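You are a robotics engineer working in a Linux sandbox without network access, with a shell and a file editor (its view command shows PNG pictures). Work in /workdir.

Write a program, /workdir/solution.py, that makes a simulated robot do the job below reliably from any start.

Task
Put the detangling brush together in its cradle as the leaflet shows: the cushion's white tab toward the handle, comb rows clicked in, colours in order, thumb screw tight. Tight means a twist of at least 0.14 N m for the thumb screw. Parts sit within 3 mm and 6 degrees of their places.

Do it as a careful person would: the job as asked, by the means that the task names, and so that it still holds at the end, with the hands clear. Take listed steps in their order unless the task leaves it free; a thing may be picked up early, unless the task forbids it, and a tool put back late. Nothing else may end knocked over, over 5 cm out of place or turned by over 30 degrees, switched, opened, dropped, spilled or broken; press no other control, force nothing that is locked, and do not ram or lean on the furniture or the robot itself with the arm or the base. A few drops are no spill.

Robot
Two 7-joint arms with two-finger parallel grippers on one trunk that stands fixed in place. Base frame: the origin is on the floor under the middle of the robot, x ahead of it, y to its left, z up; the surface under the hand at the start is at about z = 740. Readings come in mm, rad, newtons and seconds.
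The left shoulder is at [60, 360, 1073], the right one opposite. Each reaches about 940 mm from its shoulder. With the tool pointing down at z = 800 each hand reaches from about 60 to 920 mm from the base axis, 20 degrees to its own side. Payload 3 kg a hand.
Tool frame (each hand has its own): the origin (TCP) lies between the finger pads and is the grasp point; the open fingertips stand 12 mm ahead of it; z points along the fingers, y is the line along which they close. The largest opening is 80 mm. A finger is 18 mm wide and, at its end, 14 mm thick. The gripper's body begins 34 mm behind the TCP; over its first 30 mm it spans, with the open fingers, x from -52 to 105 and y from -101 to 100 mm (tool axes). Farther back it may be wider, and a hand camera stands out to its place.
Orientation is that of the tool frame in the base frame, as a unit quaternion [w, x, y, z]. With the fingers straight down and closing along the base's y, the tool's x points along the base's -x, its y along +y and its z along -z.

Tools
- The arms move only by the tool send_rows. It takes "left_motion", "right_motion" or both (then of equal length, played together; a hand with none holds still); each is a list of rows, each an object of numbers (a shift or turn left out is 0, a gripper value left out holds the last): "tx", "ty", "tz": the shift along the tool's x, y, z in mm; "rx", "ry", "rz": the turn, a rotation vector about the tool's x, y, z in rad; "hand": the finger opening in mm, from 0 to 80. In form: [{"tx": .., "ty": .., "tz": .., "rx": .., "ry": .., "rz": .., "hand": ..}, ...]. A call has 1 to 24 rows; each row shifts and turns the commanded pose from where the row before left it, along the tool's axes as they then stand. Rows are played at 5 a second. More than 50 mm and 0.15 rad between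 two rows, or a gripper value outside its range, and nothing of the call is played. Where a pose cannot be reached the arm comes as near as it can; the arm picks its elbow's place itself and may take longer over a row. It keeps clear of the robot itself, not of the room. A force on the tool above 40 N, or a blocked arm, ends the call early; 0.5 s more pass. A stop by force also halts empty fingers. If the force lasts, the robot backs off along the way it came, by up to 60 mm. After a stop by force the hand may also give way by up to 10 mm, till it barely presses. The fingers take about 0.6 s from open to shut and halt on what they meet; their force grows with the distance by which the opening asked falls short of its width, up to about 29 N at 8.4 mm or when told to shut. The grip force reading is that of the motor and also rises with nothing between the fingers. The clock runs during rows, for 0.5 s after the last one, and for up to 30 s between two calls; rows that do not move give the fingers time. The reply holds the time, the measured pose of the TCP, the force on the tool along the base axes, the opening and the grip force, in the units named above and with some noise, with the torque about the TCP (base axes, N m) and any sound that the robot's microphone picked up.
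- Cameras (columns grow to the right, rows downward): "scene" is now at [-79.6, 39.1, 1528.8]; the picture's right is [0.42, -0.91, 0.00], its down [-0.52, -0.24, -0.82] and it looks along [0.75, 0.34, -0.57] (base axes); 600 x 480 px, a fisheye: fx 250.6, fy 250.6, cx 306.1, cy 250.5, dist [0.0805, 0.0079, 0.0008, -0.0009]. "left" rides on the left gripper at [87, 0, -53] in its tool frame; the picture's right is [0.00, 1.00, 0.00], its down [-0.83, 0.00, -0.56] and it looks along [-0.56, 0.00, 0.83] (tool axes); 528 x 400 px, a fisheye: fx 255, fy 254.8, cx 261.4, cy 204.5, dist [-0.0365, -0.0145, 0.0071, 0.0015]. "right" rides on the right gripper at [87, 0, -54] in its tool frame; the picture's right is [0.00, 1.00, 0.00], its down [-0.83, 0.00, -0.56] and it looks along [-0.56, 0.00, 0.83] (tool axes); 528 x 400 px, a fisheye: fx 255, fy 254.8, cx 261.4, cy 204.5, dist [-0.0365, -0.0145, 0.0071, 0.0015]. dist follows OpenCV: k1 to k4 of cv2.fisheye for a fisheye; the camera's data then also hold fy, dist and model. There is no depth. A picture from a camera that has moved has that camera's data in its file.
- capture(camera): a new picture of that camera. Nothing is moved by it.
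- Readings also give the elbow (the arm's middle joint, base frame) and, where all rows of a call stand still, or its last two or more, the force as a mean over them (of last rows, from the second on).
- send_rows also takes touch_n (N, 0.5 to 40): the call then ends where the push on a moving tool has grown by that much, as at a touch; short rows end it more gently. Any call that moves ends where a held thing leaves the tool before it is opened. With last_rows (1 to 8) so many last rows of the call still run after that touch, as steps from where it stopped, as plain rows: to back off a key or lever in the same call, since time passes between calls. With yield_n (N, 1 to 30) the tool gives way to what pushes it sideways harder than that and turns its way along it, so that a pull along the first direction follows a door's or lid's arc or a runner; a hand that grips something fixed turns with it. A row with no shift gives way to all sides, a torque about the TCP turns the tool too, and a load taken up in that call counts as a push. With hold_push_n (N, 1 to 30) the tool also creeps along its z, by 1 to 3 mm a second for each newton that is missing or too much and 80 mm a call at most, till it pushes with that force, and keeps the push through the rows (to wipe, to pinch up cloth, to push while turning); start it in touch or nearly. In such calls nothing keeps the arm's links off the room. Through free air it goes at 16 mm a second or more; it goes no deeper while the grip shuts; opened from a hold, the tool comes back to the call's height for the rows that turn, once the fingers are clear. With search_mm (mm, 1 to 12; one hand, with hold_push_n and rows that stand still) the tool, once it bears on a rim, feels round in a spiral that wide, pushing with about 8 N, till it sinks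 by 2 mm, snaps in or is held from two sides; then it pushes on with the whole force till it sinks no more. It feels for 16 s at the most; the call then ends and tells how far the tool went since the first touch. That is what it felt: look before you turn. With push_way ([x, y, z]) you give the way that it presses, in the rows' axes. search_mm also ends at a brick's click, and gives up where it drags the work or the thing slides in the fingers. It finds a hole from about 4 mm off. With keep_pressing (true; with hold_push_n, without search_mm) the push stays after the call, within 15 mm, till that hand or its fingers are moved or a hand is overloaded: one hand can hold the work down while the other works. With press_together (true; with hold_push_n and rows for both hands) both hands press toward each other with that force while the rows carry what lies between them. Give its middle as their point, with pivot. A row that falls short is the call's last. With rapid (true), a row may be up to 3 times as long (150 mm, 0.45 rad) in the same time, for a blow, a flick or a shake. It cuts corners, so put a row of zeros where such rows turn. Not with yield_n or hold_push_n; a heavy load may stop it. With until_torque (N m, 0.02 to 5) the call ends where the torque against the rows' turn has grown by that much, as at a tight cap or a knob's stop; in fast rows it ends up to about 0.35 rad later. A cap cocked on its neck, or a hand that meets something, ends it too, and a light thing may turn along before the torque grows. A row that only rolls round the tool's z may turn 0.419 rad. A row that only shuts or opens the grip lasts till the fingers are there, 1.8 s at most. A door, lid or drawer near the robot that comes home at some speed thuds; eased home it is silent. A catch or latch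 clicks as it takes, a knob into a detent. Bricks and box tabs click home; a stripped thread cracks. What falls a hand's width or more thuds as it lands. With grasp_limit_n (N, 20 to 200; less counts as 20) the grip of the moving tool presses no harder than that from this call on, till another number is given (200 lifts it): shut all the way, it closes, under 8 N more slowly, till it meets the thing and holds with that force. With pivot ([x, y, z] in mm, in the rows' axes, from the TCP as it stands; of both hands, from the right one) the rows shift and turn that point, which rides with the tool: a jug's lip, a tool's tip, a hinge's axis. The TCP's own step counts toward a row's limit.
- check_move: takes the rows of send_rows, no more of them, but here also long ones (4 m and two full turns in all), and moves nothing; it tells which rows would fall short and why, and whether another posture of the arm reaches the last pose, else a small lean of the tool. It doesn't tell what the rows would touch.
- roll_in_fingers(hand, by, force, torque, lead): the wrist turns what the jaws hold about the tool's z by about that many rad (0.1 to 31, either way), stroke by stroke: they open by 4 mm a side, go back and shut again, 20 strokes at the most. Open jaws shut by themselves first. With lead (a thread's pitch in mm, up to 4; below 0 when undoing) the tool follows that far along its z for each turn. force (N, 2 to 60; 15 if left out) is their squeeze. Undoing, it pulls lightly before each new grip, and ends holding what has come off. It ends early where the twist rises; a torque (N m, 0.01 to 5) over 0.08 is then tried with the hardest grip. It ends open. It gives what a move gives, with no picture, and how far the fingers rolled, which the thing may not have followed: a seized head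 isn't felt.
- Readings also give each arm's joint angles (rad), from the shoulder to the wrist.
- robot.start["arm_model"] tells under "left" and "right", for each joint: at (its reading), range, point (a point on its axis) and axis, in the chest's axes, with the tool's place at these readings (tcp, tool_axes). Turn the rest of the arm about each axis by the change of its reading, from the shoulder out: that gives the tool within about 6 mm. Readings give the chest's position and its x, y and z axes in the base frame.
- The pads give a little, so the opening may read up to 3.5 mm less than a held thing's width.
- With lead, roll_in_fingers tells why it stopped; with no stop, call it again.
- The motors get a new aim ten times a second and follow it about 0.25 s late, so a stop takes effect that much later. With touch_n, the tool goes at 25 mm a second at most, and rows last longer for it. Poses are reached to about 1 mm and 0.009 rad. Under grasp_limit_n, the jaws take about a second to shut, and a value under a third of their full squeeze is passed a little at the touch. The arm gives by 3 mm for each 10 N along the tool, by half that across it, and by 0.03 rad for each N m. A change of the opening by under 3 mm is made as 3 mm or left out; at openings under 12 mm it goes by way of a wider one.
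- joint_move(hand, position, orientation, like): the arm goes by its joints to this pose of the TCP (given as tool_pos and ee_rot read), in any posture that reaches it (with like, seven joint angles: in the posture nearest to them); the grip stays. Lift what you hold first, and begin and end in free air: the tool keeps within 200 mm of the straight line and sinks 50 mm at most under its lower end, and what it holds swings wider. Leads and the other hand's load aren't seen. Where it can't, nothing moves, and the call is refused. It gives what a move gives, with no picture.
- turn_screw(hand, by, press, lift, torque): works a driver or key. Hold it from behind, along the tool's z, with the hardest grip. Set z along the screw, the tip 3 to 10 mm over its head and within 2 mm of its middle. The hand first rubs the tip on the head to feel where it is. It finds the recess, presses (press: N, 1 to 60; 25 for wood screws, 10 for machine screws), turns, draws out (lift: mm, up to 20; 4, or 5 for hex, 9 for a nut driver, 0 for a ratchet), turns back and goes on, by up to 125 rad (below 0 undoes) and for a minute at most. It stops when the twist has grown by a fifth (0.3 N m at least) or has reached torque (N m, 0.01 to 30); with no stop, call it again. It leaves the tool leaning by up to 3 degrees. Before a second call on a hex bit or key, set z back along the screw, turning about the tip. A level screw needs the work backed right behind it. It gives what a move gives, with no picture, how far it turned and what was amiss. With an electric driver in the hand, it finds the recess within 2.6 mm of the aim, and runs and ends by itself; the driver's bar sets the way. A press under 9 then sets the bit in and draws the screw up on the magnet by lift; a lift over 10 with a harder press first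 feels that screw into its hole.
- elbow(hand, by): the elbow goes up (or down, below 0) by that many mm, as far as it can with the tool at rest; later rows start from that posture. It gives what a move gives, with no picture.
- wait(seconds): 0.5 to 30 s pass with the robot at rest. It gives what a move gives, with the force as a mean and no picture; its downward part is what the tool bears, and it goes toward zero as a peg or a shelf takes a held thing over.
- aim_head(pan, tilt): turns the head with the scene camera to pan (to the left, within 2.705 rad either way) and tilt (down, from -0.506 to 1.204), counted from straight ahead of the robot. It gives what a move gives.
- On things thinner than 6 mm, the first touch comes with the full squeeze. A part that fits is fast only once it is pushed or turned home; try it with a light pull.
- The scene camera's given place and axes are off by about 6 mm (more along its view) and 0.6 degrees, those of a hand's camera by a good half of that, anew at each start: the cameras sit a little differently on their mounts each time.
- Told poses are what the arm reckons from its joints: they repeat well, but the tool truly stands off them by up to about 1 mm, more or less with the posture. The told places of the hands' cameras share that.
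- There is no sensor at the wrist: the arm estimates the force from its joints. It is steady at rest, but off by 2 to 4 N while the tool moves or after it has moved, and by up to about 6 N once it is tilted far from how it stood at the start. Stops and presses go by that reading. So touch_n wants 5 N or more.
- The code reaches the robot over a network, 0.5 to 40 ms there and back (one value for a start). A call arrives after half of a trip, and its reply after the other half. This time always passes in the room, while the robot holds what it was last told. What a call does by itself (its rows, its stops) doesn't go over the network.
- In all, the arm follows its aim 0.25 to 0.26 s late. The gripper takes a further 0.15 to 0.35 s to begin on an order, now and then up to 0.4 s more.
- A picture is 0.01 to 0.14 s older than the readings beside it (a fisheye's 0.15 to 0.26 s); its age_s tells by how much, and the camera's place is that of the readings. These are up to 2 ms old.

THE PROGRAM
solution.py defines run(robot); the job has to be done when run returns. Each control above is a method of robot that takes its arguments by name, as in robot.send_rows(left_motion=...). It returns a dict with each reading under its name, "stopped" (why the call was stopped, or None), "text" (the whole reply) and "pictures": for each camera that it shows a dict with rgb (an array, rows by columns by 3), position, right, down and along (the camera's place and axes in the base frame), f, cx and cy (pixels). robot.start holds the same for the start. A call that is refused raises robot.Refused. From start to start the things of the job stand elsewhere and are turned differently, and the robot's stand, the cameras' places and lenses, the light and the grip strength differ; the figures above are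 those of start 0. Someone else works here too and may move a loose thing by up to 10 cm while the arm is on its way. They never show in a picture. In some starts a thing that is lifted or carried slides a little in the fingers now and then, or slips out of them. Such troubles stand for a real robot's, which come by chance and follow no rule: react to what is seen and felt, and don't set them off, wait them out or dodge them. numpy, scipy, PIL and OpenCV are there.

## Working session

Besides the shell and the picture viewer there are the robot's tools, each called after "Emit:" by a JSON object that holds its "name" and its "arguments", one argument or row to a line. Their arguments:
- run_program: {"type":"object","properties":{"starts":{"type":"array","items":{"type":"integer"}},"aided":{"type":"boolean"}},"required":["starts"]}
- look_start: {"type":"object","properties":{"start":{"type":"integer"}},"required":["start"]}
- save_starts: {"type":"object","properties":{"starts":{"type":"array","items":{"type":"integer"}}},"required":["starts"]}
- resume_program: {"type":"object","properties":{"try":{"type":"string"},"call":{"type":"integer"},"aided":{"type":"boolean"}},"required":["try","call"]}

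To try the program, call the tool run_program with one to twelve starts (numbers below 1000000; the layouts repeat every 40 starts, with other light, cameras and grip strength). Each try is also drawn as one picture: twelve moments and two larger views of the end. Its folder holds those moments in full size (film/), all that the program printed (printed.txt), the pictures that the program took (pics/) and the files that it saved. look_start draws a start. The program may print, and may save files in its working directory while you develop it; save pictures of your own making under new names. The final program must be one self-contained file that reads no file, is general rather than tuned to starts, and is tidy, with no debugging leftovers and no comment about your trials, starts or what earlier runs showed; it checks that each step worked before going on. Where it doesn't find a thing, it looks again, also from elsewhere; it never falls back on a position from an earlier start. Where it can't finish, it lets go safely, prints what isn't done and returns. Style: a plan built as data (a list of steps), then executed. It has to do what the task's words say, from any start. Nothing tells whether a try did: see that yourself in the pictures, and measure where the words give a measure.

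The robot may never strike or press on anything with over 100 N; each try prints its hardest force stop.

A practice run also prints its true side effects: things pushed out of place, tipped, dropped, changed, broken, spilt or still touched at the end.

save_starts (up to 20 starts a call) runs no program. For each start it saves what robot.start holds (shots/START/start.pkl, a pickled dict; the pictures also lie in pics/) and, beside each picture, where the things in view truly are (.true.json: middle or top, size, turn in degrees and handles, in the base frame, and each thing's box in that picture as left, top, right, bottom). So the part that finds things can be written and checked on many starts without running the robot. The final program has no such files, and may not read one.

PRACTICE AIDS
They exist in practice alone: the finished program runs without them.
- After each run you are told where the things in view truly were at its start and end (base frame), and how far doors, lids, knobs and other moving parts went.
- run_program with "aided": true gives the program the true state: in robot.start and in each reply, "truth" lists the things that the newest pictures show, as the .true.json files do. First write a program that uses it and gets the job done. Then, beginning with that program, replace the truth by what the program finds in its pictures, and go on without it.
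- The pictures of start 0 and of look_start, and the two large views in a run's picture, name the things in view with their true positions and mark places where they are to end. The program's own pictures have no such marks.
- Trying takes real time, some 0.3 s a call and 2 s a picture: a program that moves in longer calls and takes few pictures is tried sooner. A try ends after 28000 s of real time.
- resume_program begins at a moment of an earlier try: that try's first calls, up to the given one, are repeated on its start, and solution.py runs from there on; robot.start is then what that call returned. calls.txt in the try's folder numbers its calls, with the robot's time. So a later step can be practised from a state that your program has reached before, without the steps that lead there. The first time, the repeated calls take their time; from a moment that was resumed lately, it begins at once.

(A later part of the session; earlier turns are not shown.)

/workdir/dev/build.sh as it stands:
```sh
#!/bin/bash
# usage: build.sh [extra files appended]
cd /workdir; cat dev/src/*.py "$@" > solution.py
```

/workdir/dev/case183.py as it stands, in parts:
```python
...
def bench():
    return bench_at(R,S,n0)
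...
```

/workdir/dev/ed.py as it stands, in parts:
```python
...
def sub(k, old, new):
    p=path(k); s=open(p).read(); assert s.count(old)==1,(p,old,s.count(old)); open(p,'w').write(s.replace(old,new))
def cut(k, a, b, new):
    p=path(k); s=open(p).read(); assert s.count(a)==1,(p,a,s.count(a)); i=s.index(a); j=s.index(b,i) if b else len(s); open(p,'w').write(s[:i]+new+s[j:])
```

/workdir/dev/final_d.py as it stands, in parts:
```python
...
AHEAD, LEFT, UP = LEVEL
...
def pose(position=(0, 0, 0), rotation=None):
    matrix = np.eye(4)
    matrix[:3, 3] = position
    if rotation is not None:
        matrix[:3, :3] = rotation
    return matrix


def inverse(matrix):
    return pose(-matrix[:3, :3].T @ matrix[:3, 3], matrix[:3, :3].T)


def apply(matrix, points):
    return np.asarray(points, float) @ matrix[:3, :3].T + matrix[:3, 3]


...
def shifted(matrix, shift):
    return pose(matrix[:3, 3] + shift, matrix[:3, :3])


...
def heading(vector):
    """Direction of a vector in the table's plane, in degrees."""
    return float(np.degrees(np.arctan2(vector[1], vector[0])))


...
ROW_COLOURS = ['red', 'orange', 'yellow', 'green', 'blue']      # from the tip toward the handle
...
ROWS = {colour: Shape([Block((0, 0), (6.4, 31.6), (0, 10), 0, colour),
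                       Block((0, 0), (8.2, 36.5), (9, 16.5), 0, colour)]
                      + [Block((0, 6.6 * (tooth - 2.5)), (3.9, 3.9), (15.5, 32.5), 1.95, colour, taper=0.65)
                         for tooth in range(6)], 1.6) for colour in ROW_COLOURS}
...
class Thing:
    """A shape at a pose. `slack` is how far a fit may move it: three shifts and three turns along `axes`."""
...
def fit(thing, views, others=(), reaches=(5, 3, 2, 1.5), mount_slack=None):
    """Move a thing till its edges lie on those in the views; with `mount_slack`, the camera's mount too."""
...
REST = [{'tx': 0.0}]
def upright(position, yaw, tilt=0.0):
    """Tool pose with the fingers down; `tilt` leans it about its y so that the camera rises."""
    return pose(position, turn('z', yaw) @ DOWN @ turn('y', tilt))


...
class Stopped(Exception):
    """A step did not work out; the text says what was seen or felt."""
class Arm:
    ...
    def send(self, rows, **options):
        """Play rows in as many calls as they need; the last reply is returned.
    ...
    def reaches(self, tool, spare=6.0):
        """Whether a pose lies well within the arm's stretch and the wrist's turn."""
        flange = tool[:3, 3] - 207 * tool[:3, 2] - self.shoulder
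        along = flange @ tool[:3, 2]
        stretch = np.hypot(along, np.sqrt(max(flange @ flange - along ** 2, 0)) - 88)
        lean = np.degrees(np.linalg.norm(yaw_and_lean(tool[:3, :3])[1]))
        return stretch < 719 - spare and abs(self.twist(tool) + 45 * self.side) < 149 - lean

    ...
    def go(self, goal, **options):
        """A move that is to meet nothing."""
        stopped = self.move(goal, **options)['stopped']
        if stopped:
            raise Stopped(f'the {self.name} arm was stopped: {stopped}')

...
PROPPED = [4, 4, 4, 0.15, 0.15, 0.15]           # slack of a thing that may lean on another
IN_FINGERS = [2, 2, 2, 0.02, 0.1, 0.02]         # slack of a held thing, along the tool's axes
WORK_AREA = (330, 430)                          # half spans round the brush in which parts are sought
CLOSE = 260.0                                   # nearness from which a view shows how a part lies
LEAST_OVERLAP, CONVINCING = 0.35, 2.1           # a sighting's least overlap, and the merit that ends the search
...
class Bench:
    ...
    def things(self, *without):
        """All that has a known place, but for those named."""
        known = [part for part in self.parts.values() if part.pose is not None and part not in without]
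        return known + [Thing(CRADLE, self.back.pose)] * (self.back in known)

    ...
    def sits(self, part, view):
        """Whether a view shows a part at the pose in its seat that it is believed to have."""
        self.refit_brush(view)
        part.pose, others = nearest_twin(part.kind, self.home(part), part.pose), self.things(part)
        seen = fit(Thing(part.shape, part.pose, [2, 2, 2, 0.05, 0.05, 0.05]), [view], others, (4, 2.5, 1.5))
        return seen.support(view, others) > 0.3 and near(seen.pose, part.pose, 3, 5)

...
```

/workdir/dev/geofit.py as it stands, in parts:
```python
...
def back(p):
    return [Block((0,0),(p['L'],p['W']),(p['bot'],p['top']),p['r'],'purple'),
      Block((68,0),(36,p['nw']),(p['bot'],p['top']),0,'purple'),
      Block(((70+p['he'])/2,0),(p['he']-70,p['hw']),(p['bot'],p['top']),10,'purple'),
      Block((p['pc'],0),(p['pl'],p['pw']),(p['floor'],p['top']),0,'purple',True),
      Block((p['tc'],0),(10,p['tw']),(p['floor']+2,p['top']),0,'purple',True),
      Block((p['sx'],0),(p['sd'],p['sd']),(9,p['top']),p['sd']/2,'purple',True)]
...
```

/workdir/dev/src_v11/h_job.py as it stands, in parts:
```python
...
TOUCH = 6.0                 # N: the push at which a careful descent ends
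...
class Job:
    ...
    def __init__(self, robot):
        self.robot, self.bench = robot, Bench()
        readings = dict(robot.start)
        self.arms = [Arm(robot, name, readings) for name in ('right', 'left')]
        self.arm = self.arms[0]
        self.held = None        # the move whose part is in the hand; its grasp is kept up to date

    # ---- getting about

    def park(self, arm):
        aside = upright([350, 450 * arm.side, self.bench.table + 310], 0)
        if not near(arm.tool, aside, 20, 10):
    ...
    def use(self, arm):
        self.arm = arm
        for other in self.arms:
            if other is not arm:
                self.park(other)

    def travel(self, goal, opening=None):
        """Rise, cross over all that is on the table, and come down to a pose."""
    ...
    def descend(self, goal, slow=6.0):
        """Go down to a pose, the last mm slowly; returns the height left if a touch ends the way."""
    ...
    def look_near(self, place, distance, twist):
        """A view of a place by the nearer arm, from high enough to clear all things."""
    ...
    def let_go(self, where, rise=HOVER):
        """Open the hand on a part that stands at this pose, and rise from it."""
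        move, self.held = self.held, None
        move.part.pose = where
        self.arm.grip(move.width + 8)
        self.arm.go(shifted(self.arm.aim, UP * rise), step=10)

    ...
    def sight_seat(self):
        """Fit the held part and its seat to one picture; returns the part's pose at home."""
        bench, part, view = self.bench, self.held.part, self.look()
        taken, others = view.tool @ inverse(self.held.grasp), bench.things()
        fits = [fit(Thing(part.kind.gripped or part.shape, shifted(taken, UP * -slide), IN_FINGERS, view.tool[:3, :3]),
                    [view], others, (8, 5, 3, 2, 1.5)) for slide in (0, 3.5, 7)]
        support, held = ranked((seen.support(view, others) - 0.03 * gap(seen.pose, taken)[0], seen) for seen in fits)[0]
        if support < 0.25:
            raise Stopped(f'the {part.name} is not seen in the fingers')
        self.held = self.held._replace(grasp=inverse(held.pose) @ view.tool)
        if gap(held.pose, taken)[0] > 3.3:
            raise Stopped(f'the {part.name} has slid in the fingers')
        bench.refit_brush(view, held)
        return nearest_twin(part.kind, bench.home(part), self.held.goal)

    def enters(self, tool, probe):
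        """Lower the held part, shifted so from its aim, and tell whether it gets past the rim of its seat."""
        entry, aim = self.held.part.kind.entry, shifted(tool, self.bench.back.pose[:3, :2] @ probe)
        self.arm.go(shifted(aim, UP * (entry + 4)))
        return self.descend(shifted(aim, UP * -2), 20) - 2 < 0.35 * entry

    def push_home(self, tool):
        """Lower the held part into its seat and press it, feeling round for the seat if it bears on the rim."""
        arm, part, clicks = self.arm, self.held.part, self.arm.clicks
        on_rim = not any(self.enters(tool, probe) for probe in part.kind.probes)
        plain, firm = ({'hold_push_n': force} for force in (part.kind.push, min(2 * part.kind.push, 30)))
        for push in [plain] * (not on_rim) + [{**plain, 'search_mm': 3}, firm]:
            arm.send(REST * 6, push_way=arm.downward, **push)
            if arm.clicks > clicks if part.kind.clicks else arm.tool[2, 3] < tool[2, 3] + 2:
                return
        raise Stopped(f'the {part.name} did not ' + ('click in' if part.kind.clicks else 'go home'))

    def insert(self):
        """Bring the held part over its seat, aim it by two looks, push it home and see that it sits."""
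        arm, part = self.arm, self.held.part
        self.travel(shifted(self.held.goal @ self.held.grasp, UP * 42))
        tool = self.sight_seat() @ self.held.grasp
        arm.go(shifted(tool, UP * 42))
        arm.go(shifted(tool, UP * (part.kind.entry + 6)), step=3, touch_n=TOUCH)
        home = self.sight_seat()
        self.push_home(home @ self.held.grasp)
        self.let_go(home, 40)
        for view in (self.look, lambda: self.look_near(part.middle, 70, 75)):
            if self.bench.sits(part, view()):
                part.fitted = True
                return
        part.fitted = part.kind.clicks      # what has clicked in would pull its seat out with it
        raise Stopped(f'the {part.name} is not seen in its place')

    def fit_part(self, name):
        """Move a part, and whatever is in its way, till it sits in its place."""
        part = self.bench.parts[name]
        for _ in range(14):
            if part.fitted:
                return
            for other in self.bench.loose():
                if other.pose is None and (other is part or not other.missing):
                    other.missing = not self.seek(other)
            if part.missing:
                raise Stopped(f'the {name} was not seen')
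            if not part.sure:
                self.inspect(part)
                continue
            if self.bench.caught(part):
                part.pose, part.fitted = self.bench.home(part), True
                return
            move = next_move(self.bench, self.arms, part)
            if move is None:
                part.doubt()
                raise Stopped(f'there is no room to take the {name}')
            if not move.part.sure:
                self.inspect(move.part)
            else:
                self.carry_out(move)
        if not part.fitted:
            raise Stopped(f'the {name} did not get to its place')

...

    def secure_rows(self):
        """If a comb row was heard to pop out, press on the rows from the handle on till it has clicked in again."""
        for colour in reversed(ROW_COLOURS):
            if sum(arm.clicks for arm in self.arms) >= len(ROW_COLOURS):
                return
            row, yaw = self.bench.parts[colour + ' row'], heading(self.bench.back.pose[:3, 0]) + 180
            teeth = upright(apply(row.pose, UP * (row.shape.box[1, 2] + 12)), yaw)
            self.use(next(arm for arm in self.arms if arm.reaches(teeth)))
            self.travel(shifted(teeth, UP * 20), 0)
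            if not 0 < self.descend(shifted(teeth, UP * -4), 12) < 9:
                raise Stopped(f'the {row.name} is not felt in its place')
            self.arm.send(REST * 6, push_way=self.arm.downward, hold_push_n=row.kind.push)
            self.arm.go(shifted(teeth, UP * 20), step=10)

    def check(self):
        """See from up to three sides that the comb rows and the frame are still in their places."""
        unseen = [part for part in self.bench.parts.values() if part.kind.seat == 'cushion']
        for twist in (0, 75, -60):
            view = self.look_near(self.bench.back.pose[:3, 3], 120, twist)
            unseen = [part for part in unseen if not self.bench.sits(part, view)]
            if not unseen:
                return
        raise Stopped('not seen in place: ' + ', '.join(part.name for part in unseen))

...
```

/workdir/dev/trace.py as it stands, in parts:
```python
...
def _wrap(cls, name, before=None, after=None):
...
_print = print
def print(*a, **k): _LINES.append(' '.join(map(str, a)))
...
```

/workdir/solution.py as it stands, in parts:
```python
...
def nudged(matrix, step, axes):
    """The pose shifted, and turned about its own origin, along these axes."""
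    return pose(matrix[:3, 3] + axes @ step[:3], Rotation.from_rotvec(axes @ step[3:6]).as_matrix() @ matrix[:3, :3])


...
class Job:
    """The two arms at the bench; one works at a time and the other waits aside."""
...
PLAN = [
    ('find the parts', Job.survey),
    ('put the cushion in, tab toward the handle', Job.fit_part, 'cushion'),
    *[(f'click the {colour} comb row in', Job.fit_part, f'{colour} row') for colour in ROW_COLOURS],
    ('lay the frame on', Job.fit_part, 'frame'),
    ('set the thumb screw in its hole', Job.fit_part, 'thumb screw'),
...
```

```bash
cd /workdir && cat > /tmp/e.py <<'EOF'
from ed import *
sub('f', """IN_FINGERS = [2, 2, 2, 0.02, 0.1, 0.02]         # slack of a held thing, along the tool's axes
""", """IN_FINGERS = [2, 2, 2, 0.02, 0.1, 0.02]         # slack of a held thing, along the tool's axes
ROW_IN_FINGERS = [2, 2, 0.5, 0.02, 0.003, 0.02]     # a comb row is too thin for a picture to show how it leans
""")
sub('h', """        taken, others = view.tool @ inverse(self.held.grasp), bench.things()
        fits = [fit(Thing(part.kind.gripped or part.shape, shifted(taken, UP * -slide), IN_FINGERS, view.tool[:3, :3]),
""", """        taken, others = view.tool @ inverse(self.held.grasp), bench.things()
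        slack = ROW_IN_FINGERS if part.shape in ROWS.values() else IN_FINGERS
        fits = [fit(Thing(part.kind.gripped or part.shape, shifted(taken, UP * -slide), slack, view.tool[:3, :3]),
""")
sub('h', """        self.held = None        # the move whose part is in the hand; its grasp is kept up to date
""", """        self.held = None        # the move whose part is in the hand; its grasp is kept up to date

    @property
    def clicks(self):
        return sum(arm.clicks for arm in self.arms)
""")
cut('h', "    def push_home(self, tool):", "    def fit_part(self, name):", '''    def push_home(self, tool):
        """Lower the held part into its seat and press it, feeling round for the seat if it bears on the rim."""
        arm, part, clicks = self.arm, self.held.part, self.clicks
        on_rim = not any(self.enters(tool, probe) for probe in part.kind.probes)
        plain, firm = ({'hold_push_n': force} for force in (part.kind.push, min(2 * part.kind.push, 30)))
        for push in [plain] * (not on_rim) + [{**plain, 'search_mm': 3}, firm]:
            arm.send(REST * 6, push_way=arm.downward, **push)
            if self.clicks > clicks if part.kind.clicks else arm.tool[2, 3] < tool[2, 3] + 2:
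                return
        if not part.kind.clicks or arm.tool[2, 3] > tool[2, 3] + part.kind.entry / 2:
            raise Stopped(f'the {part.name} did not go home')

    def press_row(self, row):
        """Press with the shut fingers on the teeth of a comb row that stands in its slot."""
        teeth = upright(apply(row.pose, UP * (row.shape.box[1, 2] + 12)), heading(self.bench.back.pose[:3, 0]) + 180)
        self.use(next(arm for arm in self.arms if arm.reaches(teeth)))
        self.travel(shifted(teeth, UP * 20), 0)
        if not 0 < self.descend(shifted(teeth, UP * -4), 14) < 11:
            raise Stopped(f'the {row.name} is not felt in its place')
        self.arm.send(REST * 6, push_way=self.arm.downward, hold_push_n=row.kind.push)
        self.arm.go(shifted(teeth, UP * 20), step=10)

    def insert(self):
        """Bring the held part over its seat, aim it by two looks, push it home and see that it sits."""
        arm, part, clicks = self.arm, self.held.part, self.clicks
        self.travel(shifted(self.held.goal @ self.held.grasp, UP * 42))
        tool = self.sight_seat() @ self.held.grasp
        arm.go(shifted(tool, UP * 42))
        arm.go(shifted(tool, UP * (part.kind.entry + 6)), step=3, touch_n=TOUCH)
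        home = self.sight_seat()
        self.push_home(home @ self.held.grasp)
        self.let_go(home, 40)
        if part.kind.clicks and self.clicks <= clicks:      # a row that was held askew rights itself when let go
            self.press_row(part)
        for view in (self.look, lambda: self.look_near(part.middle, 70, 75)):
            if self.bench.sits(part, view()):
                part.fitted = True
                return
        part.fitted = self.clicks > clicks      # what has clicked in would pull its seat out with it
        raise Stopped(f'the {part.name} is not seen in its place')

''')
cut('h', "    def secure_rows(self):", "    def check(self):", '''    def secure_rows(self):
        """If a click is missing or a comb row was heard to pop out, press on the rows from the handle on."""
        rows = [self.bench.parts[colour + ' row'] for colour in ROW_COLOURS]
        while self.clicks < len(ROW_COLOURS):
            if not rows:
                raise Stopped('a comb row was not heard to click in')
            self.press_row(rows.pop())

''')
EOF
cat dev/ed.py; ./py /tmp/e.py; sed -n '/def push_home/,/def fit_part/p' dev/src/h_job.py; sed -n '/def secure_rows/,/def withdraw/p' dev/src/h_job.py; cat dev/bias.py; grep -h "heard" runs/0[3-4]*/trace.txt | grep -o "heard: [^']*" | sort | uniq -c
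```

```text
P='/workdir/dev/src/'
import glob
def path(k): return glob.glob(P+k+'_*.py')[0] if len(k)==1 else k
def sub(k, old, new):
    p=path(k); s=open(p).read(); assert s.count(old)==1,(p,old,s.count(old)); open(p,'w').write(s.replace(old,new))
def cut(k, a, b, new):
    p=path(k); s=open(p).read(); assert s.count(a)==1,(p,a,s.count(a)); i=s.index(a); j=s.index(b,i) if b else len(s); open(p,'w').write(s[:i]+new+s[j:])
    def push_home(self, tool):
        """Lower the held part into its seat and press it, feeling round for the seat if it bears on the rim."""
        arm, part, clicks = self.arm, self.held.part, self.clicks
        on_rim = not any(self.enters(tool, probe) for probe in part.kind.probes)
        plain, firm = ({'hold_push_n': force} for force in (part.kind.push, min(2 * part.kind.push, 30)))
        for push in [plain] * (not on_rim) + [{**plain, 'search_mm': 3}, firm]:
            arm.send(REST * 6, push_way=arm.downward, **push)
            if self.clicks > clicks if part.kind.clicks else arm.tool[2, 3] < tool[2, 3] + 2:
                return
        if not part.kind.clicks or arm.tool[2, 3] > tool[2, 3] + part.kind.entry / 2:
            raise Stopped(f'the {part.name} did not go home')

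    def press_row(self, row):
        """Press with the shut fingers on the teeth of a comb row that stands in its slot."""
        teeth = upright(apply(row.pose, UP * (row.shape.box[1, 2] + 12)), heading(self.bench.back.pose[:3, 0]) + 180)
        self.use(next(arm for arm in self.arms if arm.reaches(teeth)))
        self.travel(shifted(teeth, UP * 20), 0)
        if not 0 < self.descend(shifted(teeth, UP * -4), 14) < 11:
            raise Stopped(f'the {row.name} is not felt in its place')
        self.arm.send(REST * 6, push_way=self.arm.downward, hold_push_n=row.kind.push)
        self.arm.go(shifted(teeth, UP * 20), step=10)

    def insert(self):
        """Bring the held part over its seat, aim it by two looks, push it home and see that it sits."""
        arm, part, clicks = self.arm, self.held.part, self.clicks
        self.travel(shifted(self.held.goal @ self.held.grasp, UP * 42))
        tool = self.sight_seat() @ self.held.grasp
        arm.go(shifted(tool, UP * 42))
        arm.go(shifted(tool, UP * (part.kind.entry + 6)), step=3, touch_n=TOUCH)
        home = self.sight_seat()
        self.push_home(home @ self.held.grasp)
        self.let_go(home, 40)
        if part.kind.clicks and self.clicks <= clicks:      # a row that was held askew rights itself when let go
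            self.press_row(part)
        for view in (self.look, lambda: self.look_near(part.middle, 70, 75)):
            if self.bench.sits(part, view()):
                part.fitted = True
                return
        part.fitted = self.clicks > clicks      # what has clicked in would pull its seat out with it
        raise Stopped(f'the {part.name} is not seen in its place')

    def fit_part(self, name):
    def secure_rows(self):
        """If a click is missing or a comb row was heard to pop out, press on the rows from the handle on."""
        rows = [self.bench.parts[colour + ' row'] for colour in ROW_COLOURS]
        while self.clicks < len(ROW_COLOURS):
            if not rows:
                raise Stopped('a comb row was not heard to click in')
            self.press_row(rows.pop())

    def check(self):
        """See from up to three sides that the comb rows and the frame are still in their places."""
        unseen = [part for part in self.bench.parts.values() if part.kind.seat == 'cushion']
        for twist in (0, 75, -60):
            view = self.look_near(self.bench.back.pose[:3, 3], 120, twist)
            unseen = [part for part in unseen if not self.bench.sits(part, view)]
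            if not unseen:
                return
        raise Stopped('not seen in place: ' + ', '.join(part.name for part in unseen))

    def withdraw(self):

# ======== dev: biased cushion aim, cushion step only ========
_push = Job.push_home
_BIAS = []
def _push2(j, tool):
    if not _BIAS:
        rng = np.random.default_rng(int(abs(j.robot.start['left_tool_pos'][0] * 10 + j.bench.back.pose[0, 3] * 1000)))
        a = rng.uniform(0, 2 * np.pi); _BIAS.append(np.array([np.cos(a), np.sin(a)]) * rng.uniform(1.1, 1.6))
    print('   bias', _BIAS[0].round(2))
    return _push(j, shifted(tool, j.bench.back.pose[:3, :2] @ _BIAS[0]))
Job.push_home = _push2
_wrap(Job, 'enters', after=lambda j, r, t, p: f'{p} {r} z {j.arm.tool[2,3]-t[2,3]:.1f}')
PLAN[2:-1] = []
    361 heard: snap
      5 heard: thud
      1 heard: thud, thud
```

```bash
cd /workdir && cat > dev/bias3.py <<'EOF'

# ======== dev: rows pushed in askew and off their aim ========
_push = Job.push_home
_DONE = {}
def _push2(j, tool):
    p = j.held.part
    if p.kind.clicks and p.name not in _DONE:
        rng = np.random.default_rng(int(abs(j.robot.start['left_tool_pos'][0] * 10 + tool[0, 3] * 1000 + tool[1, 3] * 777)))
        pitch, dx = rng.choice([-1, 1]) * rng.uniform(5, 9), rng.uniform(-2, 2); _DONE[p.name] = 1
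        home = tool @ inverse(j.held.grasp); axes = j.bench.back.pose[:3, :3]
        tool = nudged(home, np.array([dx, 0, 0, 0, np.radians(pitch), 0]), axes) @ j.held.grasp
        print(f'BIAS {p.name} pitch {pitch:.1f} dx {dx:.1f}')
    return _push(j, tool)
Job.push_home = _push2
_wrap(Job, 'press_row', before=lambda j, r: r.name, after=lambda j, r, p: f'PRESSED clicks {j.clicks}')
PLAN[7:-3] = []
PLAN[-2:-1] = []
EOF
dev/build.sh dev/trace.py dev/bias3.py && python3 -c "
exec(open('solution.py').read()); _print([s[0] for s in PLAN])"
```

```text
['find the parts', 'put the cushion in, tab toward the handle', 'click the red comb row in', 'click the orange comb row in', 'click the yellow comb row in', 'click the green comb row in', 'click the blue comb row in', 'keep the comb rows clicked in', 'take the hands away']
```

Emit:
{"name": "run_program", "arguments": {
  "starts": [197,201,194,195,198,203,204,202],
  "aided": true
}}

```text
start 197: the program ran to its end; ended at 792 s after 489 calls; force stops 0; side effects: none; picture: runs/050_start197/film.png
truly, at the start (base frame, mm): brush cushion middle [631.0, 69.0, 746.0], turned -52.0 degrees; brush frame middle [755.0, 78.0, 744.0], turned 122.0 degrees; red comb row middle [405.0, 78.0, 744.0], turned 135.0 degrees; orange comb row middle [782.0, -102.0, 744.0], turned 24.0 degrees; yellow comb row middle [725.0, -236.0, 744.0], turned -132.0 degrees; green comb row middle [644.0, -296.0, 744.0], turned 60.0 degrees; blue comb row middle [753.0, -312.0, 744.0], turned -154.0 degrees; thumb screw middle [747.0, -176.0, 751.0], turned 171.0 degrees; thumb nut middle [566.0, -422.0, 747.0], turned -90.0 degrees; thumb nut middle [626.0, -422.0, 747.0], turned -90.0 degrees; crank middle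 [723.0, -413.0, 759.0], turned -5.0 degrees; mill stand middle [631.0, -552.0, 810.0], turned -90.0 degrees; brush back middle [591.0, -138.0, 755.0], turned -90.0 degrees; hair towel middle [702.0, 289.0, 761.0], its own corners [[778.0, 365.0, 743.0], [710.0, 308.0, 743.0], [563.0, 343.0, 778.0], [666.0, 167.0, 746.0]], 28% lying open; bridge bar middle [746.0, -552.0, 745.0], turned -87.0 degrees; coarse sieve middle [566.0, -702.0, 753.0], turned -90.0 degrees
truly, at the end (base frame, mm): brush cushion middle [592.0, -85.0, 763.0], turned -90.0 degrees; brush frame middle [755.0, 78.0, 744.0], turned 122.0 degrees; red comb row middle [592.0, -50.0, 777.0], turned -89.0 degrees; orange comb row middle [592.0, -66.0, 777.0], turned -89.0 degrees; yellow comb row middle [592.0, -82.0, 777.0], turned -90.0 degrees; green comb row middle [592.0, -98.0, 777.0], turned -90.0 degrees; blue comb row middle [592.0, -114.0, 777.0], turned -90.0 degrees; thumb screw middle [747.0, -176.0, 751.0], turned 171.0 degrees; thumb nut middle [566.0, -422.0, 747.0], turned -90.0 degrees; thumb nut middle [626.0, -422.0, 747.0], turned -90.0 degrees; mill stand middle [631.0, -552.0, 810.0], turned -90.0 degrees
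FAILED 7 troubles

start 201: the program ran to its end; ended at 749 s after 444 calls; force stops 0; side effects: none; picture: runs/050_start201/film.png
truly, at the start (base frame, mm): brush cushion middle [576.0, -7.0, 746.0], turned -156.0 degrees; brush frame middle [798.0, 57.0, 744.0], turned 168.0 degrees; red comb row middle [721.0, -270.0, 745.0], turned -82.0 degrees; orange comb row middle [840.0, -385.0, 744.0], turned -100.0 degrees; yellow comb row middle [683.0, -11.0, 744.0], turned -141.0 degrees; green comb row middle [682.0, 66.0, 744.0], turned 122.0 degrees; blue comb row middle [604.0, -346.0, 744.0], turned -91.0 degrees; thumb screw middle [712.0, -117.0, 754.0], turned -157.0 degrees; thumb nut middle [616.0, -472.0, 747.0], turned -90.0 degrees; thumb nut middle [676.0, -472.0, 747.0], turned -90.0 degrees; mill stand middle [681.0, -602.0, 810.0], turned -90.0 degrees; brush back middle [641.0, -188.0, 755.0], turned -90.0 degrees; crank middle [773.0, -463.0, 759.0], turned -5.0 degrees
truly, at the end (base frame, mm): brush cushion middle [642.0, -133.0, 763.0], turned -90.0 degrees; brush frame middle [798.0, 57.0, 744.0], turned 168.0 degrees; red comb row middle [642.0, -99.0, 777.0], turned -90.0 degrees; orange comb row middle [642.0, -115.0, 777.0], turned -90.0 degrees; yellow comb row middle [642.0, -131.0, 777.0], turned -90.0 degrees; green comb row middle [642.0, -147.0, 777.0], turned 88.0 degrees; blue comb row middle [642.0, -163.0, 777.0], turned -90.0 degrees; thumb screw middle [712.0, -117.0, 754.0], turned -157.0 degrees; thumb nut middle [616.0, -472.0, 747.0], turned -90.0 degrees; thumb nut middle [676.0, -472.0, 747.0], turned -90.0 degrees
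FAILED 6 troubles

start 194: the program ran to its end; ended at 785 s after 454 calls; force stops 0; side effects: none; picture: runs/050_start194/film.png
truly, at the start (base frame, mm): brush cushion middle [550.0, 178.0, 746.0], turned 162.0 degrees; brush frame middle [729.0, 135.0, 744.0], turned -13.0 degrees; red comb row middle [644.0, 218.0, 744.0], turned -23.0 degrees; orange comb row middle [697.0, -271.0, 744.0], turned 161.0 degrees; yellow comb row middle [816.0, -165.0, 744.0], turned 164.0 degrees; green comb row middle [716.0, 9.0, 744.0], turned -91.0 degrees; blue comb row middle [556.0, -29.0, 744.0], turned 117.0 degrees; thumb screw middle [717.0, -192.0, 751.0], turned -65.0 degrees; hair towel middle [751.0, 389.0, 761.0], its own corners [[828.0, 465.0, 743.0], [760.0, 408.0, 743.0], [613.0, 443.0, 778.0], [716.0, 267.0, 746.0]], 28% lying open; brush back middle [641.0, -38.0, 755.0], turned -90.0 degrees; thumb nut middle [616.0, -322.0, 747.0], turned -90.0 degrees; thumb nut middle [676.0, -322.0, 747.0], turned -90.0 degrees; crank middle [773.0, -313.0, 759.0], turned -5.0 degrees; mill stand middle [681.0, -452.0, 810.0], turned -90.0 degrees
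truly, at the end (base frame, mm): brush cushion middle [641.0, 17.0, 763.0], turned -90.0 degrees; brush frame middle [729.0, 135.0, 744.0], turned -13.0 degrees; red comb row middle [641.0, 51.0, 777.0], turned -89.0 degrees; orange comb row middle [641.0, 35.0, 777.0], turned -91.0 degrees; yellow comb row middle [641.0, 19.0, 777.0], turned -90.0 degrees; green comb row middle [641.0, 3.0, 777.0], turned -90.0 degrees; blue comb row middle [641.0, -13.0, 777.0], turned -90.0 degrees; thumb screw middle [717.0, -192.0, 751.0], turned -65.0 degrees; thumb nut middle [616.0, -322.0, 747.0], turned -90.0 degrees; coarse sieve middle [616.0, -602.0, 753.0], turned -90.0 degrees; mill stand middle [681.0, -452.0, 810.0], turned -90.0 degrees
FAILED 5 troubles

start 195: the program ran to its end; ended at 747 s after 444 calls; force stops 0; side effects: none; picture: runs/050_start195/film.png
truly, at the start (base frame, mm): brush cushion middle [613.0, 184.0, 746.0], turned 87.0 degrees; brush frame middle [795.0, 170.0, 744.0], turned -145.0 degrees; red comb row middle [838.0, -164.0, 744.0], turned -124.0 degrees; orange comb row middle [837.0, -84.0, 744.0], turned -57.0 degrees; yellow comb row middle [687.0, 205.0, 744.0], turned 112.0 degrees; green comb row middle [802.0, 4.0, 745.0], turned -5.0 degrees; blue comb row middle [540.0, 116.0, 744.0], turned 50.0 degrees; thumb screw middle [622.0, -199.0, 751.0], turned 0.0 degrees; brush back middle [641.0, -38.0, 755.0], turned -90.0 degrees; thumb nut middle [616.0, -322.0, 747.0], turned -90.0 degrees; hair towel middle [752.0, 389.0, 761.0], its own corners [[828.0, 465.0, 743.0], [760.0, 408.0, 743.0], [613.0, 443.0, 778.0], [716.0, 266.0, 746.0]], 28% lying open; thumb nut middle [676.0, -322.0,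 747.0], turned -90.0 degrees; crank middle [773.0, -314.0, 759.0], turned -5.0 degrees
truly, at the end (base frame, mm): brush cushion middle [642.0, 15.0, 763.0], turned -90.0 degrees; brush frame middle [795.0, 170.0, 744.0], turned -145.0 degrees; red comb row middle [642.0, 50.0, 777.0], turned -90.0 degrees; orange comb row middle [642.0, 34.0, 777.0], turned -90.0 degrees; yellow comb row middle [642.0, 18.0, 777.0], turned -90.0 degrees; green comb row middle [642.0, 2.0, 777.0], turned -90.0 degrees; blue comb row middle [642.0, -14.0, 777.0], turned -90.0 degrees; thumb screw middle [622.0, -199.0, 751.0], turned 0.0 degrees; thumb nut middle [616.0, -322.0, 747.0], turned -90.0 degrees; coarse sieve middle [616.0, -602.0, 753.0], turned -90.0 degrees; mill stand middle [681.0, -452.0, 810.0], turned -90.0 degrees
FAILED 5 troubles

start 198: the program ran to its end; ended at 783 s after 447 calls; force stops 0; side effects: none; picture: runs/050_start198/film.png
truly, at the start (base frame, mm): brush cushion middle [585.0, 131.0, 746.0], turned 130.0 degrees; brush frame middle [716.0, 155.0, 744.0], turned 1.0 degrees; red comb row middle [752.0, -130.0, 745.0], turned -15.0 degrees; orange comb row middle [588.0, -243.0, 744.0], turned 49.0 degrees; yellow comb row middle [770.0, 53.0, 744.0], turned -9.0 degrees; green comb row middle [463.0, 48.0, 744.0], turned -164.0 degrees; blue comb row middle [808.0, 120.0, 744.0], turned -10.0 degrees; thumb screw middle [763.0, -200.0, 751.0], turned 140.0 degrees; thumb nut middle [566.0, -372.0, 747.0], turned -90.0 degrees; brush back middle [591.0, -88.0, 755.0], turned -90.0 degrees; thumb nut middle [626.0, -372.0, 747.0], turned -90.0 degrees; crank middle [723.0, -363.0, 759.0], turned -5.0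 degrees; mill stand middle [631.0, -502.0, 810.0], turned -90.0 degrees; hair towel middle [701.0, 339.0, 761.0], its own corners [[778.0, 415.0, 743.0], [710.0, 358.0, 743.0], [563.0, 393.0, 778.0], [666.0, 217.0, 746.0]], 28% lying open; bridge bar middle [746.0, -502.0, 745.0], turned -87.0 degrees
truly, at the end (base frame, mm): brush cushion middle [592.0, -34.0, 763.0], turned -90.0 degrees; brush frame middle [716.0, 155.0, 744.0], turned 1.0 degrees; red comb row middle [591.0, 0.0, 777.0], turned -90.0 degrees; orange comb row middle [592.0, -16.0, 777.0], turned -89.0 degrees; yellow comb row middle [592.0, -32.0, 777.0], turned -90.0 degrees; green comb row middle [592.0, -48.0, 777.0], turned -89.0 degrees; blue comb row middle [592.0, -64.0, 777.0], turned -89.0 degrees; thumb screw middle [763.0, -200.0, 751.0], turned 140.0 degrees; thumb nut middle [566.0, -372.0, 747.0], turned -90.0 degrees; mill stand middle [631.0, -502.0, 810.0], turned -90.0 degrees; thumb nut middle [626.0, -372.0, 747.0], turned -90.0 degrees; coarse sieve middle [566.0, -652.0, 753.0], turned -90.0 degrees
FAILED 5 troubles

start 203: the program ran to its end; ended at 755 s after 445 calls; force stops 0; side effects: none; picture: runs/050_start203/film.png
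truly, at the start (base frame, mm): brush cushion middle [671.0, 39.0, 746.0], turned 80.0 degrees; brush frame middle [785.0, 58.0, 744.0], turned 10.0 degrees; red comb row middle [823.0, -224.0, 744.0], turned 123.0 degrees; orange comb row middle [715.0, -323.0, 744.0], turned 87.0 degrees; yellow comb row middle [520.0, 64.0, 744.0], turned 76.0 degrees; green comb row middle [590.0, 90.0, 744.0], turned 129.0 degrees; blue comb row middle [499.0, -30.0, 744.0], turned 104.0 degrees; thumb screw middle [770.0, -144.0, 755.0], turned -102.0 degrees; hair towel middle [752.0, 289.0, 761.0], its own corners [[828.0, 365.0, 743.0], [760.0, 308.0, 743.0], [613.0, 343.0, 778.0], [716.0, 167.0, 746.0]], 28% lying open; thumb nut middle [616.0, -422.0, 747.0], turned -90.0 degrees; thumb nut middle [676.0, -422.0, 747.0], turned -90.0 degrees; brush back middle [641.0, -138.0, 755.0], turned -90.0 degrees; crank middle [773.0, -413.0, 759.0], turned -5.0 degrees; mill stand middle [681.0, -552.0, 810.0], turned -90.0 degrees; mini blender base middle [789.0, 497.0, 782.0], turned -90.0 degrees; bridge bar middle [796.0, -552.0, 745.0], turned -87.0 degrees
truly, at the end (base frame, mm): brush cushion middle [642.0, -85.0, 763.0], turned -90.0 degrees; brush frame middle [785.0, 58.0, 744.0], turned 10.0 degrees; red comb row middle [642.0, -51.0, 777.0], turned -90.0 degrees; orange comb row middle [642.0, -67.0, 777.0], turned -90.0 degrees; yellow comb row middle [642.0, -83.0, 777.0], turned -89.0 degrees; green comb row middle [642.0, -99.0, 777.0], turned -90.0 degrees; blue comb row middle [642.0, -115.0, 777.0], turned -90.0 degrees; thumb screw middle [770.0, -144.0, 755.0], turned -102.0 degrees; thumb nut middle [616.0, -422.0, 747.0], turned -90.0 degrees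; thumb nut middle [676.0, -422.0, 747.0], turned -90.0 degrees
FAILED 5 troubles

start 204: the program ran to its end; ended at 691 s after 417 calls; force stops 0; side effects: none; picture: runs/050_start204/film.png
truly, at the start (base frame, mm): brush cushion middle [416.0, -30.0, 746.0], turned -177.0 degrees; brush frame middle [700.0, 157.0, 744.0], turned 2.0 degrees; red comb row middle [724.0, -268.0, 744.0], turned 172.0 degrees; orange comb row middle [622.0, -282.0, 744.0], turned 139.0 degrees; yellow comb row middle [580.0, 102.0, 744.0], turned -17.0 degrees; green comb row middle [737.0, 79.0, 744.0], turned -30.0 degrees; blue comb row middle [455.0, 143.0, 744.0], turned 42.0 degrees; thumb screw middle [777.0, -52.0, 751.0], turned 10.0 degrees; thumb nut middle [566.0, -372.0, 747.0], turned -90.0 degrees; hair towel middle [702.0, 339.0, 761.0], its own corners [[778.0, 415.0, 743.0], [710.0, 358.0, 743.0], [563.0, 393.0, 778.0], [666.0, 216.0, 746.0]], 28% lying open; thumb nut middle [626.0, -372.0, 747.0], turned -90.0 degrees; brush back middle [591.0, -88.0, 755.0], turned -90.0 degrees; crank middle [723.0, -364.0, 759.0], turned -5.0 degrees; mill stand middle [631.0, -502.0, 810.0], turned -90.0 degrees; leaflet middle [924.0, -24.0, 873.0], turned -93.0 degrees; bridge bar middle [746.0, -502.0, 745.0], turned -87.0 degrees
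truly, at the end (base frame, mm): brush cushion middle [590.0, -35.0, 763.0], turned -90.0 degrees; brush frame middle [700.0, 157.0, 744.0], turned 2.0 degrees; red comb row middle [590.0, -1.0, 777.0], turned -90.0 degrees; orange comb row middle [590.0, -17.0, 777.0], turned -90.0 degrees; yellow comb row middle [590.0, -33.0, 777.0], turned -90.0 degrees; green comb row middle [590.0, -49.0, 777.0], turned -89.0 degrees; blue comb row middle [590.0, -65.0, 777.0], turned -90.0 degrees; thumb screw middle [777.0, -52.0, 751.0], turned 10.0 degrees; thumb nut middle [566.0, -372.0, 747.0], turned -90.0 degrees; mill stand middle [631.0, -502.0, 810.0], turned -90.0 degrees; thumb nut middle [626.0, -372.0, 747.0], turned -90.0 degrees; coarse sieve middle [566.0, -652.0, 753.0], turned -90.0 degrees
FAILED 5 troubles

start 202: the program ran to its end; ended at 826 s after 476 calls; force stops 0; side effects: none; picture: runs/050_start202/film.png
truly, at the start (base frame, mm): brush cushion middle [471.0, 33.0, 746.0], turned 148.0 degrees; brush frame middle [647.0, 121.0, 744.0], turned -9.0 degrees; red comb row middle [587.0, -254.0, 744.0], turned 30.0 degrees; orange comb row middle [741.0, -251.0, 744.0], turned -175.0 degrees; yellow comb row middle [772.0, 148.0, 744.0], turned -171.0 degrees; green comb row middle [628.0, 127.0, 747.0], turned -147.0 degrees; blue comb row middle [659.0, -151.0, 744.0], turned -163.0 degrees; thumb screw middle [783.0, 1.0, 751.0], turned -97.0 degrees; thumb nut middle [566.0, -372.0, 747.0], turned -90.0 degrees; brush back middle [591.0, -88.0, 755.0], turned -90.0 degrees; thumb nut middle [626.0, -372.0, 747.0], turned -90.0 degrees; hair towel middle [701.0, 339.0, 761.0], its own corners [[778.0, 415.0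, 743.0], [710.0, 358.0, 743.0], [563.0, 393.0, 778.0], [666.0, 217.0, 746.0]], 28% lying open; crank middle [723.0, -363.0, 759.0], turned -5.0 degrees; mill stand middle [631.0, -502.0, 810.0], turned -90.0 degrees; leaflet middle [926.0, -33.0, 873.0], turned -90.0 degrees
truly, at the end (base frame, mm): brush cushion middle [590.0, -35.0, 763.0], turned -90.0 degrees; brush frame middle [441.0, 129.0, 744.0], turned -91.0 degrees; red comb row middle [590.0, 0.0, 777.0], turned -90.0 degrees; orange comb row middle [590.0, -16.0, 777.0], turned -92.0 degrees; yellow comb row middle [590.0, -32.0, 777.0], turned -90.0 degrees; green comb row middle [590.0, -48.0, 777.0], turned -90.0 degrees; blue comb row middle [590.0, -64.0, 777.0], turned -90.0 degrees; thumb screw middle [783.0, 1.0, 751.0], turned -97.0 degrees; thumb nut middle [566.0, -372.0, 747.0], turned -90.0 degrees; mill stand middle [631.0, -502.0, 810.0], turned -90.0 degrees; thumb nut middle [626.0, -372.0, 747.0], turned -90.0 degrees; coarse sieve middle [566.0, -652.0, 753.0], turned -90.0 degrees
FAILED 5 troubles
```

```bash
cd /workdir; grep -h -E "PRESSED" runs/050*/trace.txt | wc -l; grep -h -v '^[# ]' runs/050*/trace.txt | grep -v "^BIAS\|^END\|^The brush" | cut -c1-150; grep -h -B7 -A1 PRESSED runs/050*/trace.txt | cut -c1-170 | head -44; grep -h "sight: inhand" runs/050_start197/trace.txt | cut -c1-120
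```

```text
8
click the red comb row in: the red row has slid in the fingers
click the green comb row in: the right arm was stopped: stopped in row 17 (right hand): the held thing left the tool; the commanded pose is now the me
click the green comb row in: the right arm was stopped: stopped in row 10 (right hand): the held thing left the tool; the commanded pose is now the me
      #238 send_rows {'touch_n': 6.0} [642.1, 34.5, 785.1] F [0.2, 0.1, 2.5] op 35.6 ['stopped in row 16 (right hand): TOUCH']
      #239 send_rows {'hold_push_n': 24.0} [642.6, 35.4, 782.9] F [-4.3, -4.0, 24.7] op 35.6 []
      #240 send_rows {'hold_push_n': 24.0, 'search_mm': 3} [639.7, 33.0, 784.5] F [1.6, 3.1, 7.7] op 35.6 ['the right tool went since the first touch: [-2.8, -2.2, 1.4]']
      #241 send_rows {'hold_push_n': 30} [641.1, 33.9, 783.3] F [-3.4, -2.6, 29.8] op 35.6 []
#244 t426 press_row orange row
      #248 send_rows {'touch_n': 6.0} [641.6, 35.6, 806.9] F [0.3, 1.2, 2.9] op 0.0 ['stopped in row 14 (right hand): TOUCH']
      #249 send_rows {'hold_push_n': 24.0} [642.3, 36.0, 804.8] F [-5.1, -2.1, 23.3] op 0.0 ['heard: snap']
   #251 press_row -> PRESSED clicks 2
   #253 sits -> True orange row [641.1  33.5 776.5] r1/0  err [ 0.1 -0.5 -0.5] ttilt 0
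--
      #373 send_rows {'touch_n': 6.0} [640.3, -1.9, 784.2] F [0.2, 1.7, 3.8] op 35.6 ['stopped in row 15 (right hand): TOUCH']
      #374 send_rows {'hold_push_n': 24.0} [641.2, -1.6, 782.4] F [-4.2, -2.9, 24.0] op 35.6 []
      #375 send_rows {'hold_push_n': 24.0, 'search_mm': 3} [640.5, -1.6, 783.8] F [-5.3, -5.7, 10.9] op 35.6 ['the right tool went since the first touch: [-0.5, 0.1, 1.5]
      #376 send_rows {'hold_push_n': 30} [641.2, -1.4, 783.1] F [-9.6, -10.2, 28.6] op 35.6 []
#379 t659 press_row green row
      #383 send_rows {'touch_n': 6.0} [639.7, 3.3, 806.9] F [0.2, 1.3, 3.8] op 0.0 ['stopped in row 13 (right hand): TOUCH']
      #384 send_rows {'hold_push_n': 24.0} [640.4, 4.2, 805.6] F [-6.4, -2.3, 24.2] op 0.0 ['heard: snap']
   #386 press_row -> PRESSED clicks 4
   #388 sits -> True green row [641.6   2.2 776.4] r1/0  err [-0.4 -0.8 -0.6] ttilt 0
--
      #409 send_rows {'touch_n': 6.0} [591.5, -103.2, 786.1] F [-0.6, -2.4, 0.1] op 36.0 ['stopped in row 14 (right hand): TOUCH']
      #410 send_rows {'hold_push_n': 24.0} [592.4, -102.5, 782.5] F [-6.6, -1.5, 22.4] op 35.6 []
      #411 send_rows {'hold_push_n': 24.0, 'search_mm': 3} [589.7, -103.5, 784.1] F [-0.9, 0.4, 3.8] op 35.6 ['the right tool went since the first touch: [-2.6, -1.1, 1.5
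      #412 send_rows {'hold_push_n': 30} [591.3, -103.0, 782.4] F [-7.0, -2.2, 29.9] op 35.6 []
#415 t680 press_row green row
      #419 send_rows {'touch_n': 6.0} [592.7, -97.2, 806.9] F [-1.6, -0.6, 0.5] op 0.0 ['stopped in row 13 (right hand): TOUCH']
      #420 send_rows {'hold_push_n': 24.0} [593.3, -96.2, 805.4] F [-6.6, -1.4, 22.4] op 0.0 ['heard: snap']
   #422 press_row -> PRESSED clicks 4
   #424 sits -> True green row [592.1 -99.  776.6] r1/0  err [ 1.1  0.  -0.4] ttilt 0
--
      #157 send_rows {'touch_n': 6.0} [592.0, -0.2, 785.5] F [0.7, 0.8, 2.5] op 35.8 ['stopped in row 16 (right hand): TOUCH']
      #158 send_rows {'hold_push_n': 24.0} [592.7, 0.6, 783.2] F [-2.5, -1.4, 24.1] op 35.8 []
      #159 send_rows {'hold_push_n': 24.0, 'search_mm': 3} [590.7, -1.2, 784.6] F [-1.2, -0.4, 4.9] op 35.8 ['the right tool went since the first touch: [-2.1, -1.8, 1.6]
      #160 send_rows {'hold_push_n': 30} [591.9, -0.1, 783.0] F [-5.7, -5.0, 31.5] op 35.8 []
#163 t280 press_row red row
      #167 send_rows {'touch_n': 6.0} [591.6, 1.1, 807.1] F [1.5, 0.1, 0.5] op 0.0 ['stopped in row 13 (right hand): TOUCH']
      #168 send_rows {'hold_push_n': 24.0} [592.0, 1.8, 805.3] F [-4.4, -1.7, 24.1] op 0.0 ['heard: snap']
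   #170 press_row -> PRESSED clicks 1
   #172 sits -> True red row [590.8  -0.2 776.7] r1/0  err [-0.2 -0.2 -0.3] ttilt 0
--
      #297 send_rows {'touch_n': 6.0} [590.3, -35.3, 785.6] F [1.0, 0.7, 1.2] op 35.8 ['stopped in row 13 (right hand): TOUCH']
   #297 enters -> (0, 0) z 3.5
      #298 send_rows {'hold_push_n': 24.0, 'search_mm': 3} [590.4, -37.4, 784.1] F [0.5, 0.8, 4.3] op 35.8 ['the right tool went since the first touch: [-0.3, -2.3, 0.0]'
      #299 send_rows {'hold_push_n': 30} [591.3, -37.1, 782.4] F [-4.1, -2.7, 30.2] op 35.8 []
   #92 sight: inhand [ 0.89 -0.79  0.18] [-0.   0.4 -0.5] back [0.58 0.73] seat [0. 0.] home [591.4 -82.3 776.3]
   #96 sight: inhand [-0.7  -0.03  0.13] [ 0.  -0.2  0. ] back [-0.28 -0.02] seat [0. 0.] home [591.  -81.6 776.4]
   #183 sight: inhand [-1.    1.22  0.12] [ 0.1  0.  -0.1] back [ 0.16 -0.08] seat [-0.35  0.53] home [591.5 -53.6 783.2
   #187 sight: inhand [1.09 0.09 0.24] [0. 0. 0.] back [ 0.22 -0.11] seat [-0.45  0.59] home [591.8 -52.5 783.4]
   #254 sight: inhand [-1.61  1.29  0.18] [ 0.3  0.  -0.2] back [ 0.02 -0.05] seat [-0.21  0.31] home [591.7 -69.8 783.4
   #258 sight: inhand [0.89 0.1  0.11] [ 0.2  0.  -0.1] back [-0.01 -0.05] seat [-0.27  0.09] home [591.4 -68.9 783.5]
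   #320 sight: inhand [0.27 1.29 0.13] [-0.1  0.   0. ] back [-0.35 -0.29] seat [-0.31  0.32] home [590.6 -83.9 783.1]
   #324 sight: inhand [0.38 0.44 0.1 ] [0.2 0.  0. ] back [0.12 0.06] seat [-0.27  0.41] home [590.4 -83.5 783.2]
   #403 sight: inhand [-0.2   1.22  0.34] [ 0.5  0.  -0.1] back [-0.38 -0.12] seat [0.27 0.05] home [ 591.6 -100.3  783.
   #407 sight: inhand [-0.28  0.39  0.08] [0.3 0.  0.2] back [0.13 0.22] seat [0.15 0.02] home [ 591.6 -100.2  783.7]
   #475 sight: inhand [-0.22  1.2   0.05] [0.4 0.  0. ] back [-0.12 -0.11] seat [ 0.46 -0.04] home [ 590.7 -118.2  783.5
   #479 sight: inhand [-0.09  0.13 -0.05] [ 0.1  0.  -0.1] back [-0.11  0.32] seat [ 0.47 -0.6 ] home [ 590.3 -118.   78
```

```bash
cd /workdir && dev/build.sh && cp solution.py dev/final_e.py && cp -r dev/src dev/src_v12 && python3 - <<'EOF'
import ast, re
src = open('/workdir/solution.py').read()
ast.parse(src)
lines = src.split('\n')
print(len(lines), 'lines; too long:', [i + 1 for i, l in enumerate(lines) if len(l) > 120])
print('suspect words:', [(i + 1, l.strip()) for i, l in enumerate(lines) if re.search(r'truth|open\(|pickle|debug|TODO|start \d|earlier run|_wrap', l)])
EOF
```

```text
1879 lines; too long: []
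suspect words: []
```

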